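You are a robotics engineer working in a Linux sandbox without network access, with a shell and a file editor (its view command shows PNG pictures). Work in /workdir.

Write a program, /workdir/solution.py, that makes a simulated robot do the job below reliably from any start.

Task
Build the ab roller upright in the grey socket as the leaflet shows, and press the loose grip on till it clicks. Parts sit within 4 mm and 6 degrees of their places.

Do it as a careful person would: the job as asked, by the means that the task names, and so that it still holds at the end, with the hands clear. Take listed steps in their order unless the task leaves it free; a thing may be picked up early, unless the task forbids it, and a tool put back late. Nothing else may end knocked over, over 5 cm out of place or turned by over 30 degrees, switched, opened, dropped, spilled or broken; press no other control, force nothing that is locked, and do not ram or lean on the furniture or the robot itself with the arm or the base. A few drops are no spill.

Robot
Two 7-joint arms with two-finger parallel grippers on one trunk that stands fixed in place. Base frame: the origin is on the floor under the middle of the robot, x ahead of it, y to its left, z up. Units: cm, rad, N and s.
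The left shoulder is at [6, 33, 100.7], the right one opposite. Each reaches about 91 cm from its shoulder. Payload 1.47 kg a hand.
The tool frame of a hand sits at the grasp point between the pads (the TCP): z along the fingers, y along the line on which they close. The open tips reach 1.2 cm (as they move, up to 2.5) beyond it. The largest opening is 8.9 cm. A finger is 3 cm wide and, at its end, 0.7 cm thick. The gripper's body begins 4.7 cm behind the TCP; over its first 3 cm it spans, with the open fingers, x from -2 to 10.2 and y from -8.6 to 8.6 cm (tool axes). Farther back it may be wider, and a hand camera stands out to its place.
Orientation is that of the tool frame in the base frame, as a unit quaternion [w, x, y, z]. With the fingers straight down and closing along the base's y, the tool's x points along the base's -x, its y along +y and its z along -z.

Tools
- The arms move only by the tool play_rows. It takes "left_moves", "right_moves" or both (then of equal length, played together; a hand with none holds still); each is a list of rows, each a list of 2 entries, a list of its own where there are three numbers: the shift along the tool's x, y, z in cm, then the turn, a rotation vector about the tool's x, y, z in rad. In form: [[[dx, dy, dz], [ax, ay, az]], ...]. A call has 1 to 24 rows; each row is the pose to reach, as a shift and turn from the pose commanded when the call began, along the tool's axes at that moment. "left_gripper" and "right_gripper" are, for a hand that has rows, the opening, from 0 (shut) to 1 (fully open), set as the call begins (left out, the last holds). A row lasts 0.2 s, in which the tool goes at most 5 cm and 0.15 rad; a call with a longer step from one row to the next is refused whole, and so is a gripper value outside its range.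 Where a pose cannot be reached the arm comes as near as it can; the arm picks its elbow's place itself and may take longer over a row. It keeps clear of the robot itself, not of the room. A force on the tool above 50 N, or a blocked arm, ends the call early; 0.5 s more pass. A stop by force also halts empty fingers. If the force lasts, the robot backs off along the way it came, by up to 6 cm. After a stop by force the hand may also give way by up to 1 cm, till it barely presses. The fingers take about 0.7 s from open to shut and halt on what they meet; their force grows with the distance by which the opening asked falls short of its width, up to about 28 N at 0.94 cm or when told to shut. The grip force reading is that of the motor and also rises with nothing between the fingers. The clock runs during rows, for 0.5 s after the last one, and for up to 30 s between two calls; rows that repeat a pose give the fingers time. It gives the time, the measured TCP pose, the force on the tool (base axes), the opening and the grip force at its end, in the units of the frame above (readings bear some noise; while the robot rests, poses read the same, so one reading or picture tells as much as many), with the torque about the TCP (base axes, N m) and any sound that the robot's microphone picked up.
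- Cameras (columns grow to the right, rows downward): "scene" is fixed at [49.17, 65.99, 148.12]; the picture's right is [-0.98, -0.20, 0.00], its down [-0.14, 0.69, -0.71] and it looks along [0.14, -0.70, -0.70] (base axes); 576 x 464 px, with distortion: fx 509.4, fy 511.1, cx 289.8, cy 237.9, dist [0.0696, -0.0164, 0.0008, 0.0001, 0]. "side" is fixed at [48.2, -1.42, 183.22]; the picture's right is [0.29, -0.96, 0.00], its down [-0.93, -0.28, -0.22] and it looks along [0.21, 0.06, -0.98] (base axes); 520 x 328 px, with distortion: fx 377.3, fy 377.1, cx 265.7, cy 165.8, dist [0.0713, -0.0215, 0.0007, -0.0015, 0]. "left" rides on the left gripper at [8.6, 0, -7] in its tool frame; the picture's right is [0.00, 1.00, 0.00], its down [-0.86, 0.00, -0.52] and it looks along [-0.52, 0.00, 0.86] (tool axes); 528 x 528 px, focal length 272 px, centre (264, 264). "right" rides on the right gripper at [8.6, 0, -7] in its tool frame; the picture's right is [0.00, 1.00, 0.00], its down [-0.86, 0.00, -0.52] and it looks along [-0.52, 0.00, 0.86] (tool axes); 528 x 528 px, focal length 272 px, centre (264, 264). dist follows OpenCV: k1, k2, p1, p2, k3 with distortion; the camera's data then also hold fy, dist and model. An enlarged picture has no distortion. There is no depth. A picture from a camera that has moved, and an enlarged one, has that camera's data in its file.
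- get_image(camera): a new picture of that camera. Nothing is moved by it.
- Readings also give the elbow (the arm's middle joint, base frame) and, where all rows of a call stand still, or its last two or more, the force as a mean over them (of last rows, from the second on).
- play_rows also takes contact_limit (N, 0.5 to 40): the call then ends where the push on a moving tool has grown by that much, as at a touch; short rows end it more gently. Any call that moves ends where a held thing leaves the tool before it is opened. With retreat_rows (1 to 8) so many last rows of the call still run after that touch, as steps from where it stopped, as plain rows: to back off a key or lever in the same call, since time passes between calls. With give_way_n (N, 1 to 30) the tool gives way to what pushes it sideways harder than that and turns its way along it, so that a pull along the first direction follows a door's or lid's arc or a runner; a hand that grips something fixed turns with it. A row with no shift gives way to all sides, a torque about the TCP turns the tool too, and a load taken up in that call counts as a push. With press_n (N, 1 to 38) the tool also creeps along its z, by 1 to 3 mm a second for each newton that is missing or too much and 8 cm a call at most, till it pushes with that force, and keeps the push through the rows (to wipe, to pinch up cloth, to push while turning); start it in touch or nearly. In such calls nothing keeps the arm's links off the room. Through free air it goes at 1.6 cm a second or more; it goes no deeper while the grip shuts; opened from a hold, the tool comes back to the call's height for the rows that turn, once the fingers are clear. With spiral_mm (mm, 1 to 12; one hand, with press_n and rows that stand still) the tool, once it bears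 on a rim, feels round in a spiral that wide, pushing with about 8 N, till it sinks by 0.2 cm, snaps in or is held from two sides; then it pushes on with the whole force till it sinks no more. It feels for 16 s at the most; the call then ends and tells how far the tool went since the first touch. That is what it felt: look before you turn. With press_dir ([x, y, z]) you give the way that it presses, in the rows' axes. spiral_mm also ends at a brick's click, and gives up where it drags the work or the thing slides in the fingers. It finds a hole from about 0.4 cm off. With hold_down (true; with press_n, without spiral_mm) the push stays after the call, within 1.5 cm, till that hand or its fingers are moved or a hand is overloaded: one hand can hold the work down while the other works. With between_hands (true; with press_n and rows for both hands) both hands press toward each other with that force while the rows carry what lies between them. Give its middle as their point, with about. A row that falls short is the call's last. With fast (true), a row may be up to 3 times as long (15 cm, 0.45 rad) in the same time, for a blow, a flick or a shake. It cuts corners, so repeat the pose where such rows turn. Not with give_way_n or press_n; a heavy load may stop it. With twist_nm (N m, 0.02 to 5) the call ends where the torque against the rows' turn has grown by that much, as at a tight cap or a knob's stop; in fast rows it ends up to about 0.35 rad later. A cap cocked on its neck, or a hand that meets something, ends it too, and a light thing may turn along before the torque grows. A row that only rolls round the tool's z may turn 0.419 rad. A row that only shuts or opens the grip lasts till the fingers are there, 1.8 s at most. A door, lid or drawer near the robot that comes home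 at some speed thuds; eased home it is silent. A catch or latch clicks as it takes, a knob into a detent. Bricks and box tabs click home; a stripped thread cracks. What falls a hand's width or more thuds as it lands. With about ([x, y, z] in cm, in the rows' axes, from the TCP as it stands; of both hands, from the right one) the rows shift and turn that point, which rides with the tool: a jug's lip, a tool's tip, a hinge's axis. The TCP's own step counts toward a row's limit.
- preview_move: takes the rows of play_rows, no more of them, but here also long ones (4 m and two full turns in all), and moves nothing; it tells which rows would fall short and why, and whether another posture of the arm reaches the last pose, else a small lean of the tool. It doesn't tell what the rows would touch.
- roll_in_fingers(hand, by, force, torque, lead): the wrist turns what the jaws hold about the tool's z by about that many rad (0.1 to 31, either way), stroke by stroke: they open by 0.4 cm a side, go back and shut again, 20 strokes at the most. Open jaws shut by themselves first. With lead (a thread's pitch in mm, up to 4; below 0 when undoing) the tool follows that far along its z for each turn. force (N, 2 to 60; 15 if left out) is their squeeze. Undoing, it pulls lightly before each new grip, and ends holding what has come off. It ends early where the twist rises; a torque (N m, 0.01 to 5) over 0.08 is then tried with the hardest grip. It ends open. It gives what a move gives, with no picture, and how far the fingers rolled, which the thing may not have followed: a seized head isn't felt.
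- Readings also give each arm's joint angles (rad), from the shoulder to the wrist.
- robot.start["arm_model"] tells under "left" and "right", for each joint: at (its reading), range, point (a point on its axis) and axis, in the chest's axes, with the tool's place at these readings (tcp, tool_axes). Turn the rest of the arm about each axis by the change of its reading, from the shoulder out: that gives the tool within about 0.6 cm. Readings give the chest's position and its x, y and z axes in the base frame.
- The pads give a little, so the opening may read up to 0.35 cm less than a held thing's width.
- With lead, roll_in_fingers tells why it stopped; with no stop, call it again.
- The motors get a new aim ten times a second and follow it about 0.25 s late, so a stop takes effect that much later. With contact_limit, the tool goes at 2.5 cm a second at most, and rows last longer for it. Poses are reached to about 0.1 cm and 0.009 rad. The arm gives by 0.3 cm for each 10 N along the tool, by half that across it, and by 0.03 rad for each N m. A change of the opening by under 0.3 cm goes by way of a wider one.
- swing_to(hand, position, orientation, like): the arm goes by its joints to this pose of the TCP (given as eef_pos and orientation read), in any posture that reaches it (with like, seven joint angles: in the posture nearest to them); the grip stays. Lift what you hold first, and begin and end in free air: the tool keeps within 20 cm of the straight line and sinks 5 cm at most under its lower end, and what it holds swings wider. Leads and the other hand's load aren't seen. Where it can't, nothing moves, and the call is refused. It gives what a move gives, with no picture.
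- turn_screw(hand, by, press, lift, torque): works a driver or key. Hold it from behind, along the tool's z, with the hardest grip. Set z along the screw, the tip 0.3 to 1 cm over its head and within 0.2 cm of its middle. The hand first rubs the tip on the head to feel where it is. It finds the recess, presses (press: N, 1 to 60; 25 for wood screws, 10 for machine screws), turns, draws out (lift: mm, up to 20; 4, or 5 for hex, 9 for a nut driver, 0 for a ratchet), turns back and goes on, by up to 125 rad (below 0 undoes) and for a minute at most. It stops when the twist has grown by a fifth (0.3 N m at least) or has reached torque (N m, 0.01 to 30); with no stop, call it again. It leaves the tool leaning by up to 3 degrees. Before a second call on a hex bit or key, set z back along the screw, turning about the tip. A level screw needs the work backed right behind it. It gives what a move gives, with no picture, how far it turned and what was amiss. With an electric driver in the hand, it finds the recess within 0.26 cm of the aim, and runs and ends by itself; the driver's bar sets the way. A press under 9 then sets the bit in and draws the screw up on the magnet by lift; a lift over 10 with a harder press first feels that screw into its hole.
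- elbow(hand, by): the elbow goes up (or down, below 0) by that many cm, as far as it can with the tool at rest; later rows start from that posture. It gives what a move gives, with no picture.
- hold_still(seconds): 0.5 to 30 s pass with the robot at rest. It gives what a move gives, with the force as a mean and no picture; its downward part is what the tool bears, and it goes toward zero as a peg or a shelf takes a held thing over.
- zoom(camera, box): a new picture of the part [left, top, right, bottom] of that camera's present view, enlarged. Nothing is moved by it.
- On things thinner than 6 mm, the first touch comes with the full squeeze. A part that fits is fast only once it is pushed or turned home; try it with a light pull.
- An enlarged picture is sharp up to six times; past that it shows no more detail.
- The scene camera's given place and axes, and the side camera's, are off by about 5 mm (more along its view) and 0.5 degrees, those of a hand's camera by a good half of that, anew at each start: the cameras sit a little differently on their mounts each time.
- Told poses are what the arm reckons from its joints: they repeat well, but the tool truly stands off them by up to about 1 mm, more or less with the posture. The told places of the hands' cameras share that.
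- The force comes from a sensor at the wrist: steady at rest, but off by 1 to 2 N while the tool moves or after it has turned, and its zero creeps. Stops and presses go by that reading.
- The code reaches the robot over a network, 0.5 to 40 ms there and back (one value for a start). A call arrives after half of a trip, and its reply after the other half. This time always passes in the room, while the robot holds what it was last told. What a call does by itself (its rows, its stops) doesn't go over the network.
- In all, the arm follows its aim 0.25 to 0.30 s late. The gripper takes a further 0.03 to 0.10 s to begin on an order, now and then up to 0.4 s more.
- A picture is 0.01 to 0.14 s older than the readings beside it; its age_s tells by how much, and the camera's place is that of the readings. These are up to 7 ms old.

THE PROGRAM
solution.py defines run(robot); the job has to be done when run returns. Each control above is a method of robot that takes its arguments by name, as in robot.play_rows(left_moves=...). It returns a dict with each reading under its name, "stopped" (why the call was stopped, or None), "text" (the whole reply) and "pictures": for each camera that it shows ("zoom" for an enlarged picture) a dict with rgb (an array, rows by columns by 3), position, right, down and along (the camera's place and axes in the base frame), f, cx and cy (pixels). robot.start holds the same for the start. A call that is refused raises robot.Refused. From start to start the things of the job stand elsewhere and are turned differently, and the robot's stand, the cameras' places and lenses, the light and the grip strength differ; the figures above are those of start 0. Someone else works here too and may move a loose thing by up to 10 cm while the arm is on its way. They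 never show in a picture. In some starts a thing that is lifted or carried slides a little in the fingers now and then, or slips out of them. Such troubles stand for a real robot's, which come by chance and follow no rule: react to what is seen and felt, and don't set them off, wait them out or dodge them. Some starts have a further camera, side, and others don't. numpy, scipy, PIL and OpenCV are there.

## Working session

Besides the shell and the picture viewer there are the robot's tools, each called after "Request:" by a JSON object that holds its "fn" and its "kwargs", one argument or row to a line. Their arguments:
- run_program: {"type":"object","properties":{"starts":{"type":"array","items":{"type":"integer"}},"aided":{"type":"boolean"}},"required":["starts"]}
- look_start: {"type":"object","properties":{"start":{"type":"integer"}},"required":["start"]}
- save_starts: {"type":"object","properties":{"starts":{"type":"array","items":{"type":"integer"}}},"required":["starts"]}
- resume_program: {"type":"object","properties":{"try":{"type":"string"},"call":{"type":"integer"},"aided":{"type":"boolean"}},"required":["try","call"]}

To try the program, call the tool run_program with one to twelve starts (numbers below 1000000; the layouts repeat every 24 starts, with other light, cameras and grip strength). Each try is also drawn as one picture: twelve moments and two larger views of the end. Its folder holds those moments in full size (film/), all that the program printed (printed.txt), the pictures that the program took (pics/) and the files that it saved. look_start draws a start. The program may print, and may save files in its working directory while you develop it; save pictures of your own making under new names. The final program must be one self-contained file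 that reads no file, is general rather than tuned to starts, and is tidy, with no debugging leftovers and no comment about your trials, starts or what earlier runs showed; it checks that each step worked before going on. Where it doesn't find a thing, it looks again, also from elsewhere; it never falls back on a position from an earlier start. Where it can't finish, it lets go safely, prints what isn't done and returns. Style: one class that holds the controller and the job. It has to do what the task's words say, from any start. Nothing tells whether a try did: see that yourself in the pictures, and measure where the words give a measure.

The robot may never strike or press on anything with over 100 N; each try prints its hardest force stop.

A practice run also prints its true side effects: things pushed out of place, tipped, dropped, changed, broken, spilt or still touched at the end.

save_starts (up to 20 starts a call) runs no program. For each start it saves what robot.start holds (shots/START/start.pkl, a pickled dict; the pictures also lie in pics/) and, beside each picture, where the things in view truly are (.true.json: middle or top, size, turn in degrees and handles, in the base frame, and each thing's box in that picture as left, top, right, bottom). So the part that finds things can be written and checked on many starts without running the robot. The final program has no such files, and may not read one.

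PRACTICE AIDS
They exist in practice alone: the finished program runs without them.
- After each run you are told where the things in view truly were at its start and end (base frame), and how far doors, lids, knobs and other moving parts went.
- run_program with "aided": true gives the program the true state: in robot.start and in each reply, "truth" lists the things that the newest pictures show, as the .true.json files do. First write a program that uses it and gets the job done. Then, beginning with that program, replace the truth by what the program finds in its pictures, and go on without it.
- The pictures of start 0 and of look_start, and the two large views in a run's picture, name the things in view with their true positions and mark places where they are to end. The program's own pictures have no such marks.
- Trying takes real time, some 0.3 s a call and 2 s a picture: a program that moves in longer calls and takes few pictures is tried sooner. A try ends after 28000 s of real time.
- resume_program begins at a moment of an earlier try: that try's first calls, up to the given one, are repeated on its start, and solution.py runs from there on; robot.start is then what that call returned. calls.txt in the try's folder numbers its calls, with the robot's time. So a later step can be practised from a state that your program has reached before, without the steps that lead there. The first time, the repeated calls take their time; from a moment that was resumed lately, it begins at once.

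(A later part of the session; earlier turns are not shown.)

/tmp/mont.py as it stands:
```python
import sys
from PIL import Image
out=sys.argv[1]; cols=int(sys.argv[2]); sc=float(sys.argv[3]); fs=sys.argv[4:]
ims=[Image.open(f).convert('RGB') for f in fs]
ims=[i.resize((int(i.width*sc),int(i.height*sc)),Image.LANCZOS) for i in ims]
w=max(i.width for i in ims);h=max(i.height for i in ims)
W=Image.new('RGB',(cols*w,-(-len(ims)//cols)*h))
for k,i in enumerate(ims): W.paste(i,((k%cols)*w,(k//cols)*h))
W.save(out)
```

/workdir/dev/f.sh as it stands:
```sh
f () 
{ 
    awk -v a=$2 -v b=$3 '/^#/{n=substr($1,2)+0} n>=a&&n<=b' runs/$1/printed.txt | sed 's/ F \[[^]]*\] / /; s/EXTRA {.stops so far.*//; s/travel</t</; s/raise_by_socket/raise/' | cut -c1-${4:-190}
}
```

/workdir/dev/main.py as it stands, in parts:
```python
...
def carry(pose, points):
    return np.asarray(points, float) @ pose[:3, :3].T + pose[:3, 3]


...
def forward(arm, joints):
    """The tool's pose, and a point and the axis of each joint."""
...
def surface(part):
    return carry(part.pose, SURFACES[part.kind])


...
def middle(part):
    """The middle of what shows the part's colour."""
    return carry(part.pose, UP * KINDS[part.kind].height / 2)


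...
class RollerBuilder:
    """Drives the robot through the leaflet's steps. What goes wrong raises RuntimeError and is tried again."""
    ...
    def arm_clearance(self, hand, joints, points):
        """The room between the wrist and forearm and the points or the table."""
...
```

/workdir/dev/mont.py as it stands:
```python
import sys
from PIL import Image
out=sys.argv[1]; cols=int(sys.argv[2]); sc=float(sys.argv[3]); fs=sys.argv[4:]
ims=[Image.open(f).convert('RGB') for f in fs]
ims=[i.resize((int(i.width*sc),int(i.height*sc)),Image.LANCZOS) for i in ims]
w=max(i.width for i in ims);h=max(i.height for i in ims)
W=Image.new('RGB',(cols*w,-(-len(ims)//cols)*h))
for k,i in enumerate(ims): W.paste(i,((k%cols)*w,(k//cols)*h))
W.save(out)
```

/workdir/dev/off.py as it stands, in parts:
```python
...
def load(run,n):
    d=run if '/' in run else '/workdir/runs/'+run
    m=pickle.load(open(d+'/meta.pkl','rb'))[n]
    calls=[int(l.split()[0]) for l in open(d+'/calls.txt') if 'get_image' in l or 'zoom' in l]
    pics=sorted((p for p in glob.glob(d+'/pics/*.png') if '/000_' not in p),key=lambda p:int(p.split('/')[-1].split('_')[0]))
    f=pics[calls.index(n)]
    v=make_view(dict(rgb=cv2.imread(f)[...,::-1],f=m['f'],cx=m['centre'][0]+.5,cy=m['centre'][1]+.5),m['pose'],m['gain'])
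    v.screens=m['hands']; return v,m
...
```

```bash
cd /workdir && . dev/f.sh; f 020_start53 312 350 170 | grep -v "^   fit" | awk 'NR<=14 || NR%3==0'; python -B - <<'EOF'
import sys; sys.path.insert(0,'dev')
from off import *
st=pickle.load(open('shots/52/start.pkl','rb'))
B=RollerBuilder(Bag(start=st,Refused=KeyError))
M=pickle.load(open('runs/020_start52/meta.pkl','rb'))
m=M[108]; arm=B.arms['right']; j=np.array(m['readings']['right_joint angles'])
T,at,ax=forward(arm,j); print(j,T[:3,3],T[:3,2]); print('wrist',carry(T,(0,0,-24.7)),'j6',at[5],ax[5],'elbow',at[3], 'j5 axis',ax[4])
g=[p for p in m['loose'] if p.kind=='grip'][0]; print(B.arm_clearance('right',j,surface(g)), middle(g))
d=surface(g)-at[5]; k=norm(d-np.outer(d@ax[5],ax[5]),axis=1).argmin(); print('along j6',d[k]@ax[5],'radial',norm(d[k]-(d[k]@ax[5])*ax[5]),'along j5',d[k]@ax[4])
EOF
```

```text
#313 464.4 t<aim_camera<measure r [65.64, -22.97, 89.42] J [0.2, 0.3, -0.0, 2.3, -0.1, -0.2, 0.1] w 8.89 0.0   
   measured grip [ 76.1  -21.25  79.15] z [-0.2  -0.13 57.3 ] yaw -0 sup 1.00 err [-0.    0.05 -0.05] tilt 0 yaw -79.0
#315 466.3 t<take r [75.66, -21.49, 88.2] J [-0.2, 0.7, 0.3, 1.9, -0.4, -0.6, 0.0] w 6.01 0.0   
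#316 467.3 swing<unwind<travel r [75.69, -21.44, 88.2] J [-0.1, 0.7, 0.1, 1.9, -0.5, -0.6, 0.2] w 6.01 0.0   
#318 471.3 take r [75.54, -21.55, 81.12] J [-0.0, 0.9, 0.1, 1.9, -0.4, -0.7, 0.1] w 6.01 0.0   
#319 473.1 set_fingers<take r [75.52, -21.52, 81.13] J [-0.0, 0.9, 0.1, 1.9, -0.4, -0.7, 0.1] w 2.92 20.5   
#320 475.0 take r [75.57, -21.51, 86.15] J [-0.1, 0.8, 0.1, 1.9, -0.5, -0.7, 0.2] w 2.92 20.5 IN [-1.4  0.   1.4] tilt 0  
#321 476.8 t<raise<bring r [68.26, -23.15, 86.2] J [-0.0, 0.6, 0.0, 2.2, -0.4, -0.8, 0.1] w 2.92 20.9 IN [-1.4 -0.   1.4] tilt 0  
#322 480.3 t<raise<bring r [75.73, -22.35, 112.28] J [-0.0, 0.2, 0.1, 1.9, -0.4, -0.1, 0.3] w 2.92 21.1 IN [-1.4 -0.1  1.4] tilt 0  
#323 481.5 swing<unwind<travel r [75.73, -22.4, 112.3] J [0.1, 0.2, 0.0, 1.9, -0.0, -0.1, 0.0] w 2.92 21.2 IN [-1.4 -0.   1.4] tilt 0  
#324 486.1 t<aim_camera<watch l [64.54, -5.48, 117.57] J [0.8, 0.2, -0.4, 1.8, -0.8, -0.2, 0.8] w 8.89 0.1 IN [-1.4  0.   1.4] tilt 0  
#325 487.5 swing<unwind<travel l [64.6, -5.46, 117.63] J [0.7, 0.2, -0.2, 1.9, -0.3, -0.2, 0.4] w 8.89 0.1 IN [-1.4 -0.1  1.4] tilt 0  
#326 488.6 swing<unwind<travel l [64.58, -5.52, 117.59] J [0.7, 0.2, -0.2, 1.9, -0.3, -0.2, 0.4] w 8.89 0.1 IN [-1.4 -0.1  1.4] tilt 0  
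#327 489.8 swing<unwind<travel l [64.58, -5.52, 117.59] J [0.7, 0.2, -0.2, 1.9, -0.3, -0.2, 0.4] w 8.89 0.1 IN [-1.4 -0.1  1.4] tilt 0  
#328 491.0 swing<unwind<travel l [64.51, -5.45, 117.56] J [0.7, 0.2, -0.2, 1.9, -0.3, -0.2, 0.3] w 8.89 0.0 IN [-1.4 -0.1  1.4] tilt 0  
#331 494.5 swing<unwind<travel l [64.54, -5.46, 117.56] J [0.7, 0.2, -0.2, 1.9, -0.3, -0.2, 0.3] w 8.89 0.0 IN [-1.4 -0.1  1.4] tilt 0  
#335 498.2 swing<unwind<travel l [64.58, -5.46, 117.52] J [0.7, 0.2, -0.2, 1.9, -0.3, -0.2, 0.3] w 8.89 0.0 IN [-1.4 -0.1  1.4] tilt 0  
#338 501.7 swing<unwind<travel l [64.54, -5.43, 117.47] J [0.7, 0.2, -0.2, 1.9, -0.3, -0.2, 0.3] w 8.89 0.0 IN [-1.4 -0.1  1.4] tilt 0  
#341 505.1 swing<unwind<travel l [64.55, -5.47, 117.52] J [0.7, 0.2, -0.2, 1.9, -0.3, -0.2, 0.3] w 8.89 0.1 IN [-1.4 -0.1  1.4] tilt 0  
#344 509.6 swing<unwind<travel l [61.8, 8.4, 109.61] J [0.9, 0.0, -0.5, 2.4, -0.0, -0.5, 0.0] w 8.89 0.2 IN [-1.4 -0.1  1.4] tilt 0  
#347 513.4 swing<unwind<travel l [61.8, 8.4, 109.61] J [0.9, 0.0, -0.5, 2.4, -0.0, -0.5, 0.0] w 8.89 0.1 IN [-1.4 -0.1  1.4] tilt 0  
#350 517.2 swing<unwind<travel l [61.8, 8.4, 109.61] J [0.9, 0.0, -0.5, 2.4, -0.0, -0.5, 0.0] w 8.89 0.0 IN [-1.4 -0.1  1.4] tilt 0  
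[-0.4   0.95  0.35  1.87 -1.32 -0.64  0.3 ] [ 65.79 -16.47  79.02] [ 0.55  0.66 -0.51]
wrist [ 52.28 -32.79  91.72] j6 [ 51.64 -37.08  85.47] [-0.83  0.49 -0.25] elbow [ 31.32 -41.63 113.74] j5 axis [ 0.39  0.19 -0.9 ]
-0.04150228626027008 [ 57.95 -37.98  79.09]
along j6 -4.592514972606508 radial 2.6591735067564093 along j5 2.6486421296259106
```

```bash
cd /workdir && ls runs/020_start52/film runs/020_start50/film | tr '\n' ' '; python dev/mont.py /tmp/m.png 3 0.8 runs/020_start52/film/0[4-9]*.png
```

```text
runs/020_start50/film: 00_0s.png 01_82s.png 02_165s.png 03_259s.png 04_501s.png 05_781s.png 06_1074s.png 07_1479s.png 08_2023s.png 09_2364s.png 10_2760s.png 11_3094s.png  runs/020_start52/film: 00_0s.png 01_25s.png 02_44s.png 03_71s.png 04_87s.png 05_112s.png 06_136s.png 07_172s.png 08_203s.png 09_252s.png 10_299s.png 11_360s.png 
```

View /tmp/m.png

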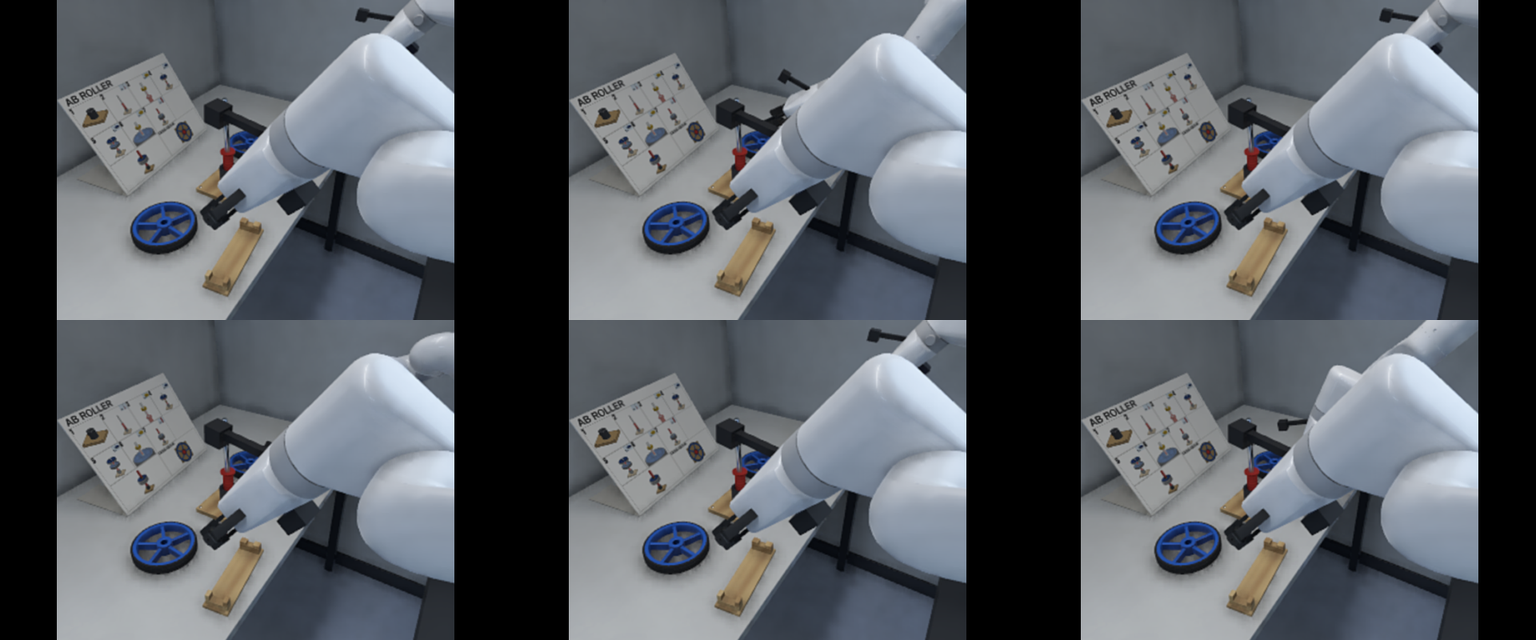

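```bash
cd /workdir; wc -l dev/main.py; sed -n 1,420p dev/main.py
```

```text
1336 dev/main.py
"""Builds the ab roller in its socket: axle, ring, two wheels, ring, and the loose grip.

Lengths are in cm and angles in rad. A pose is a 4 x 4 matrix. A part's frame has its origin in
the middle of the face that is lowest in the finished roller, its z along the axle and, for a
wheel, its x along a spoke. The hands work leaning forward with the camera on top, so that the
axle passes in front of the gripper and the camera looks down on what the fingers hold.
"""
from contextlib import suppress
from itertools import chain, product
from types import SimpleNamespace as Bag

import cv2
import numpy as np
from numpy.linalg import inv, norm
from scipy.spatial import cKDTree
from scipy.spatial.transform import Rotation

UP = np.array([0.0, 0.0, 1.0])
LEVEL = 1 - UP
SIDE = {"left": 1, "right": -1}
OTHER = {"left": "right", "right": "left"}
TABLE = Bag(z=74.0, front=48.0, middle=68.5, back=89.0, right=-66.0, left=55.0)   # up to the leaflet
WIDEST = 8.9

# The parts. A profile is the (radius, height) polygon of what shows the part's colour.
GRIP_PROFILE = [(0, 0), (2.08, 0), (2.08, 0.4), (1.49, 0.4), (1.49, 10.1), (1.2, 10.5), (0, 10.5)]
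KINDS = {
    "socket": Bag(colour="grey", height=5.0, size=2.7, profile=[(0, 0), (2.7, 0), (2.7, 5), (0, 5)]),
    "axle": Bag(colour="red", height=10.5, size=6.0, width=1.6, opening=5.0,
                profile=[(r, 10.5 - z) for r, z in reversed(GRIP_PROFILE)]),
    "ring": Bag(colour="yellow", height=1.0, size=2.0, width=3.8, opening=5.2,
                profile=[(1.0, 0), (1.85, 0), (1.9, 0.05), (1.9, 0.95), (1.85, 1), (1.0, 1),
                         (0.85, 0.85), (0.85, 0.15)]),
    "wheel": Bag(colour="blue", height=3.0, size=8.0, width=1.7, opening=3.6),
    "grip": Bag(colour="red", height=10.5, size=6.0, width=3.0, opening=6.0, profile=GRIP_PROFILE),
}
STEPS = ("axle", "ring", "wheel", "wheel", "ring", "grip")
DISCS = ("ring", "wheel")
AXLE_LENGTH = 26.1
PLATE_HEIGHT = 1.5
SPOKE_PITCH = 2 * np.pi / 5
ROD_BOX = np.array([[(-0.75, -0.75, 10.7), (0.75, 0.75, AXLE_LENGTH)]])
SOCKET_BOX = np.array([[(-2.4, -2.4, -1), (2.4, 2.4, 5)]])
TRIES = 12

# The hand camera as drawn (columns: right, down, along, place), and the edges of one wide open
# finger that it sees in outline (start, end, outward), in the tool frame.
MOUNT = np.array([[0, -0.8561, -0.5168, 8.6], [1, 0, 0, 0], [0, -0.5168, 0.8561, -7.0], [0, 0, 0, 1]])
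CAMERA_LEAN = 0.543
FINGER_EDGES = np.array([[(1.61, 5.12, -0.1), (1.61, 5.12, 0.6), (0, 1, 0)],
                         [(-0.95, 4.435, 1.025), (1.05, 4.435, 1.025), (0, -1, 1)],
                         [(-1.41, 4.436, -2.2), (-1.41, 4.436, 0.5), (-1, -1, 0)],
                         [(1.44, 4.7, 1.115), (1.44, 5.0, 1.115), (0, 0, 1)],
                         [(0.84, 5.796, -2.2), (0.84, 5.796, -0.8), (0, 1, 0)]])


# ---------------------------------------------------------------- poses

def unit(v):
    v = np.asarray(v, float)
    return v / np.maximum(norm(v, axis=-1, keepdims=True), 1e-9)


def rotation(vector):
    return cv2.Rodrigues(np.asarray(vector, float))[0]


def rotation_vector(matrix):
    return Rotation.from_matrix(matrix[:3, :3]).as_rotvec()


def wrap(angle, period=2 * np.pi):
    return (angle + period / 2) % period - period / 2


def heading(angle):
    angle = np.asarray(angle, float)
    return np.stack([np.cos(angle), np.sin(angle), 0 * angle], -1)


def azimuth(v):
    return np.arctan2(v[1], v[0])


def make_pose(at, axes=np.eye(3)):
    pose = np.eye(4)
    pose[:3, :3], pose[:3, 3] = axes, at
    return pose


def carry(pose, points):
    return np.asarray(points, float) @ pose[:3, :3].T + pose[:3, 3]


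def shifted(pose, by):
    return make_pose(pose[:3, 3] + by, pose[:3, :3])


def turned(pose, vector, about):
    spin = rotation(vector)
    return make_pose(about + spin @ (pose[:3, 3] - about), spin @ pose[:3, :3])


def distance(a, b):
    return norm(a[:3, 3] - b[:3, 3])


def slant(pose):
    """The angle between a pose's z and straight up."""
    return np.arccos(np.clip(pose[2, 2], -1, 1))


def leaning(toward, lean):
    """Tool axes, camera on top, with the fingers leaning from straight down toward an azimuth."""
    z = heading(toward) * np.sin(lean) - UP * np.cos(lean)
    x = heading(toward) * np.cos(lean) + UP * np.sin(lean)
    return np.c_[x, np.cross(z, x), z]


def between(poses, step, turn=0.11):
    """Poses along straight legs through the given ones, without the first."""
    out = []
    for a, b in zip(poses, poses[1:]):
        shift, spin = b[:3, 3] - a[:3, 3], rotation_vector(inv(a) @ b)
        count = int(np.ceil(max(norm(shift) / step, norm(spin) / turn, 1)))
        out += [make_pose(a[:3, 3] + shift * s, a[:3, :3] @ rotation(spin * s))
                for s in np.arange(1, count + 1) / count]
    return out


# ---------------------------------------------------------------- arm and shapes

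def forward(arm, joints):
    """The tool's pose, and a point and the axis of each joint."""
    link, points, axes = make_pose(arm.base), [], []
    for point, axis, angle in zip(arm.point, arm.axis, joints - arm.at):
        points.append(carry(link, point))
        axes.append(link[:3, :3] @ axis)
        spin = rotation(axis * angle)
        link = link @ make_pose(point - spin @ point, spin)
    return link @ arm.tool, np.array(points), np.array(axes)


def inverse(arm, pose, joints=None):
    """Joint angles for a pose, near the given ones or else with the elbow up; None if out of reach."""
    tidy_rounds = 25 if joints is None else 0
    joints = np.array([0, 0.2, 0, 2.0, 0, 0.3, 0] if joints is None else joints, float)
    for i in range(tidy_rounds + 20):
        tool, points, axes = forward(arm, joints)
        error = np.r_[(pose - tool)[:3, 3] / 30, rotation_vector(pose[:3, :3] @ tool[:3, :3].T)]
        if i >= tidy_rounds and norm(error) < 2e-3:
            return joints
        jacobian = np.r_[np.cross(axes, tool[:3, 3] - points).T / 30, axes.T]
        solve = jacobian.T @ inv(jacobian @ jacobian.T + 1e-3 * np.eye(6))
        change = solve @ error
        if i < tidy_rounds:
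            change -= (np.eye(7) - solve @ jacobian) @ (joints * [0, 0, 0.4, 0, 0.1, 0, 0])
        change *= min(1, 0.4 / (np.abs(change).max() + 1e-9))
        joints = np.clip(joints + change, arm.range[:, 0] + 0.06, arm.range[:, 1] - 0.06)
    return None


def fingertip(opening):
    """How far the fingertips reach beyond the grasp point."""
    return np.sqrt(5.5 ** 2 - (opening / 2 - 0.9) ** 2) - 3.05


def hand_boxes(opening):
    """The hand as boxes (low corner, high corner) in the tool frame; the first two are the pads."""
    finger = np.array([[(-1.5, 0, -4.1), (1.5, 0.7, 0)], [(-0.8, 0.2, -5.2), (0.8, 1.4, -0.9)],
                       [(-1.3, 0.2, -7.5), (1.3, 3.0, -4.4)], [(-0.7, 3.0, -10), (0.7, 5.1, -5.9)]])
    finger += (0, opening / 2, fingertip(opening))
    both = np.stack([finger, np.sort(finger * (1, -1, 1), axis=1)], 1).reshape(-1, 2, 3)
    body = [[(-2.5, -5.1, -8.4), (2.5, 5.1, -4.8)], [(-3.8, -5.3, -19), (3.8, 5.3, -8.4)],
            [(-5.6, -2.2, -12.1), (-3.2, 2.2, -8.4)], [(7.5, -1.4, -10), (9.8, 1.4, -6.8)],
            [(3.0, -1.4, -13), (10.9, 1.4, -8.4)]]
    return np.concatenate([both, body])


def box_corners(boxes):
    return np.concatenate([boxes[:, pick, (0, 1, 2)] for pick in product((0, 1), repeat=3)])


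def box_distance(boxes, points):
    """The least distance from any of the points to any of the boxes, below 0 inside."""
    if len(points) == 0:
        return np.inf
    out = np.maximum(boxes[:, None, 0] - points, points - boxes[:, None, 1])
    return (norm(out.clip(0), axis=-1) + out.max(-1).clip(None, 0)).min()


def behind_boxes(boxes, eye, points):
    """Which points the boxes hide from the eye."""
    way = points - eye
    way[np.abs(way) < 1e-9] = 1e-9
    ends = (boxes[:, :, None] + np.array([-0.12, 0.12])[:, None, None] - eye) / way
    enter, leave = ends.min(1).max(-1), ends.max(1).min(-1)
    return ((enter < leave) & (enter < 1) & (enter > 0)).any(0)


def segment_distance(a, b, points):
    along = ((points - a) @ (b - a) / ((b - a) @ (b - a))).clip(0, 1)
    return norm(points - a - along[:, None] * (b - a), axis=1)


def over_table(point):
    return TABLE.front - 3 < point[0] < TABLE.back + 2 and TABLE.right < point[1] < TABLE.left


def headroom(points):
    """The least room between the points and the table or the leaflet that slopes up behind it."""
    above = points[:, 2] - TABLE.z
    return np.minimum(above, (above + TABLE.back - points[:, 0]) / np.sqrt(2)).min()


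def block(low, high):
    """Points that fill a box."""
    return np.array(list(product(*(np.linspace(a, b, int((b - a) / 0.8) + 2) for a, b in zip(low, high)))))


def tube(radius, low, high):
    """Points on an upright cylinder."""
    rim = radius * heading(np.linspace(0, 2 * np.pi, int(radius * 10) + 4, endpoint=False))
    return np.concatenate([rim + z * UP for z in np.linspace(low, high, int((high - low) / 0.8) + 2)])


SURFACES = {
    "socket": np.r_[tube(2.7, 0, 5), tube(1.6, 4.9, 5), block((-7, -6, -PLATE_HEIGHT), (7, 6, 0))],
    "rest": np.r_[block((-10, -3, 0.5), (10, 3, 0.6)), block((-9.6, -2.5, 1), (-8.2, 2.5, 3.5)),
                  block((8.2, -2.5, 1), (9.6, 2.5, 3.5))],
    "axle": np.r_[tube(1.5, 0, 10), tube(2.1, 10.1, 10.5), tube(0.8, 10.5, AXLE_LENGTH)],
    "ring": np.r_[tube(1.9, 0, 1), tube(0.9, 0, 1)],
    "wheel": np.concatenate([tube(8, 0, 3), tube(6.5, 0, 3), tube(1.9, 0, 3)] + [
        block((1.9, -0.45, 0.4), (6.5, 0.45, 2.6)) @ rotation(UP * SPOKE_PITCH * i).T for i in range(5)]),
    "grip": np.r_[tube(2.1, 0, 0.4), tube(1.5, 0.4, 10.5), tube(0.6, 10.4, 10.5)],
}


def surface(part):
    return carry(part.pose, SURFACES[part.kind])


def flipped(part):
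    """The part's pose, turned end over end about the middle of its colour."""
    return part.pose @ make_pose(KINDS[part.kind].height * UP, np.diag([1, -1, -1]))


def middle(part):
    """The middle of what shows the part's colour."""
    return carry(part.pose, UP * KINDS[part.kind].height / 2)


def same_part(a, b):
    """Whether two sightings are too close together to be two parts."""
    return KINDS[a.kind].colour == KINDS[b.kind].colour and norm(middle(a) - middle(b)) < 1.4 * KINDS[a.kind].size


# ---------------------------------------------------------------- pictures

def make_view(picture, pose, gain):
    """A picture with its camera's pose and a mask for each colour of the job."""
    rgb = cv2.GaussianBlur(picture["rgb"] * np.float32(gain / 255), (0, 0), 0.7)
    hue, saturation, value = cv2.split(cv2.cvtColor(rgb, cv2.COLOR_RGB2HSV))
    value = value / np.percentile(value, 85)
    yellow = (hue > 39) & (hue < 66) & (saturation > 0.52) & (value > 0.2)
    wood = (hue > 20) & (hue < 48) & (saturation > 0.27) & (value > 0.2) & ~yellow
    masks = {"red": ((hue < 15) | (hue > 340)) & (saturation > 0.42) & (value > 0.18),
             "blue": (hue > 205) & (hue < 250) & (saturation > 0.4) & (value > 0.22),
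             "yellow": yellow, "wood": wood, "grey": (value < 0.6) & ~wood, "black": value < 0.4}
    return Bag(rgb=rgb, masks=masks, pose=pose, eye=pose[:3, 3], f=picture["f"],
               centre=np.array([picture["cx"], picture["cy"]]) - 0.5, screens=[])


def project(view, points):
    local = (points - view.pose[:3, 3]) @ view.pose[:3, :3]
    return view.centre + view.f * local[..., :2] / np.maximum(local[..., 2:], 0.1)


def on_level(view, pixels, z):
    """Where the rays of the pixels meet the height z."""
    flat = (np.asarray(pixels, float) - view.centre) / view.f
    rays = np.concatenate([flat, np.ones_like(flat[..., :1])], -1) @ view.pose[:3, :3].T
    return view.eye + rays * (z - view.eye[2]) / np.minimum(rays[..., 2:], -1e-3)


def sample(image, pixels):
    pixels = pixels.astype(np.float32)
    return cv2.remap(image, pixels[..., 0], pixels[..., 1], cv2.INTER_LINEAR, borderMode=cv2.BORDER_REPLICATE)


def shows(view, colour, pixels):
    return sample(view.masks[colour].view(np.uint8), pixels) > 0


def visible(view, points):
    """Which points lie in the picture and are not known to be hidden."""
    pixels = project(view, points)
    seen = ((pixels > 4) & (pixels < np.array(view.rgb.shape[1::-1]) - 5)).all(-1)
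    for to_tool, boxes in view.screens:
        seen &= ~behind_boxes(boxes, carry(to_tool, view.eye), carry(to_tool, points))
    return seen


def patches(view, mask, z, least):
    """The patches of a mask, laid on the height z, that cover at least so many cm2 of the table."""
    mask = cv2.morphologyEx(mask.view(np.uint8), cv2.MORPH_OPEN, np.ones((3, 3), np.uint8))
    count, labels, stats, _ = cv2.connectedComponentsWithStats(mask)
    for i in range(1, count):
        if stats[i, cv2.CC_STAT_AREA] > 25:
            points = on_level(view, np.argwhere(labels == i)[:, ::-1], z)
            depth = (points - view.eye) @ view.pose[:3, 2]
            area = (depth ** 3).sum() / (view.eye[2] - z) / view.f ** 2
            if area > least and over_table(points.mean(0)):
                yield points


def lengthwise(patch):
    return np.r_[np.linalg.eigh(np.cov(patch[:, :2].T))[1][:, 1], 0]


def edge_normals(points, tangents, outward, eye):
    normals = unit(np.cross(tangents, eye - points))
    return normals * np.sign((normals * outward).sum(-1, keepdims=True))


def revolved_outline(profile, eye, glossy):
    """Points and outward normals on the outline of a profile turned about z, as the eye sees it.

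    A glossy wall loses its colour at a grazing view, so its edge is left out.
    """
    profile = np.array(profile, float)
    sides = np.roll(profile, -1, 0) - profile
    faces = unit(np.c_[sides[:, 1], -sides[:, 0]])
    around = heading(np.linspace(0, 2 * np.pi, 60, endpoint=False))
    points, normals = [], []
    for i, (radius, z) in enumerate(profile):
        if radius > 0:
            rim = radius * around + z * UP
            a, b = (face[0] * around + face[1] * UP for face in (faces[i - 1], faces[i]))
            facing_a, facing_b = (((eye - rim) * face).sum(1, keepdims=True) for face in (a, b))
            edge = (facing_a * facing_b < 0)[:, 0]
            if glossy:
                grazing = np.maximum(facing_a, facing_b)[:, 0] / norm(eye - rim, axis=1)
                wall = np.where(facing_a[:, 0] > 0, norm(sides[i - 1]), norm(sides[i]))
                edge &= (grazing > 0.5) | (grazing * wall < 0.05)
            points.append(rim[edge])
            normals.append(unit(a * np.abs(facing_b) + b * np.abs(facing_a))[edge])
        count = int(abs(sides[i, 1]) / 0.2)
        if count:
            cosine = (radius - faces[i, 1] * (eye[2] - z) / faces[i, 0]) / max(norm(eye[:2]), 1e-6)
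            if abs(cosine) < 1:
                line = profile[i] + sides[i] * ((np.arange(count) + 0.5) / count)[:, None]
                for out in heading(azimuth(eye) + np.arccos(cosine) * np.array([-1, 1])):
                    points.append(line[:, :1] * out + line[:, 1:] * UP)
                    normals.append(np.tile(faces[i, 0] * out + faces[i, 1] * UP, (count, 1)))
    points, normals = np.concatenate(points), np.concatenate(normals)
    size = profile.max(0) + 0.2
    solid = np.zeros((size[::-1] * 100).astype(int), np.uint8)
    cv2.fillPoly(solid, [np.round((profile + (0, 0.1)) * 100).astype(np.int32)], 1)
    steps = np.linspace(-1, 1, 121)[:, None] * np.hypot(2 * size[0], size[1])
    rays = (points + 0.04 * normals)[:, None] + steps * unit(eye - points)[:, None]
    free = ~sample(solid, np.stack([norm(rays[..., :2], axis=-1), rays[..., 2] + 0.1], -1) * 100).any(1)
    return points[free], normals[free]


def outline(kind, eye):
    """The outline of a part's colour, or of the open fingers, in its own frame."""
    if kind == "fingers":
        edges = np.repeat(np.r_[FINGER_EDGES, FINGER_EDGES * (1, -1, 1)], 12, axis=0)
        along = edges[:, 1] - edges[:, 0]
        points = edges[:, 0] + along * np.tile(np.linspace(0, 1, 12), 10)[:, None]
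        return points, edge_normals(points, along, edges[:, 2], eye)
    if kind == "wheel":
        angles = np.linspace(0, 2 * np.pi, 150, endpoint=False)
        rim, hub = heading(angles), heading(angles[np.abs(wrap(angles, SPOKE_PITCH)) > 0.35][::3])
        hub, face = hub[hub @ eye < 1.9], UP * np.sign(eye[2] - 1.5)
        points, out = np.r_[7.4 * rim + 1.3 * face, 1.9 * hub + 1.47 * face] + 1.5 * UP, np.r_[rim, hub]
        return points, edge_normals(points, np.cross(UP, out), out, eye)
    points, normals = revolved_outline(KINDS[kind].profile, eye, glossy=kind == "ring")
    if kind == "axle":
        free = ~behind_boxes(ROD_BOX, eye, points)
        return points[free], normals[free]
    return points, normals


def find_edges(view, colour, points, normals, reach):
    """How far along each normal the colour ends, whether it does, and the pixels in a cm there."""
    pixels = project(view, points)
    way = (project(view, points + 0.01 * normals) - pixels) / 0.01
    scale = np.maximum(norm(way, axis=1), 1e-3)
    way /= scale[:, None]
    span = int(np.clip(reach * np.median(scale), 3, 200)) + 2
    steps = np.arange(-span, span + 1)
    inside = shows(view, colour, pixels[:, None] + steps[:, None] * way[:, None])
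    ends = inside[:, :-3] & inside[:, 1:-2] & ~inside[:, 2:-1] & ~inside[:, 3:]
    places = steps[1:-2] + 0.5
    best = places[np.where(ends, np.abs(places), np.inf).argmin(1)]
    strip = sample(view.rgb, pixels[:, None] + (best[:, None] + np.arange(-3, 4))[..., None] * way[:, None])
    if colour not in ("black", "grey"):
        strip -= strip.mean(-1, keepdims=True)
    contrast = strip[:, 0] - strip[:, -1]
    share = np.einsum("nkc,nc->nk", strip - strip[:, -1:], contrast) / ((contrast ** 2).sum(1)[:, None] + 1e-6)
    best = best + np.clip(share.clip(0, 1).sum(1) - 3.5, -2, 2)
    return best / scale, ends.any(1), scale


def fit(views, kind, pose, shift=3.0, turn=0.5, frame=None, reach=1.0):
    """Fits an outline to the pictures, beginning at a pose.

    shift and turn tell how far off that pose may be, along and about the axes of frame (if left
    out: the base's axes, at the part's middle). The result's support is the share of the outline
    that was found, in the picture that agrees least.
    """
    colour = "black" if kind == "fingers" else KINDS[kind].colour
    if frame is None:
        frame = make_pose(middle(Bag(kind=kind, pose=pose)))
    prior = np.zeros((6, 6))
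    prior[:3, :3], prior[3:, 3:] = (frame[:3, :3] / np.square(s) @ frame[:3, :3].T for s in (shift, turn))
    pivot, total = frame[:3, 3], np.zeros(6)
    for search in np.geomspace(reach, 0.12, 10):
```

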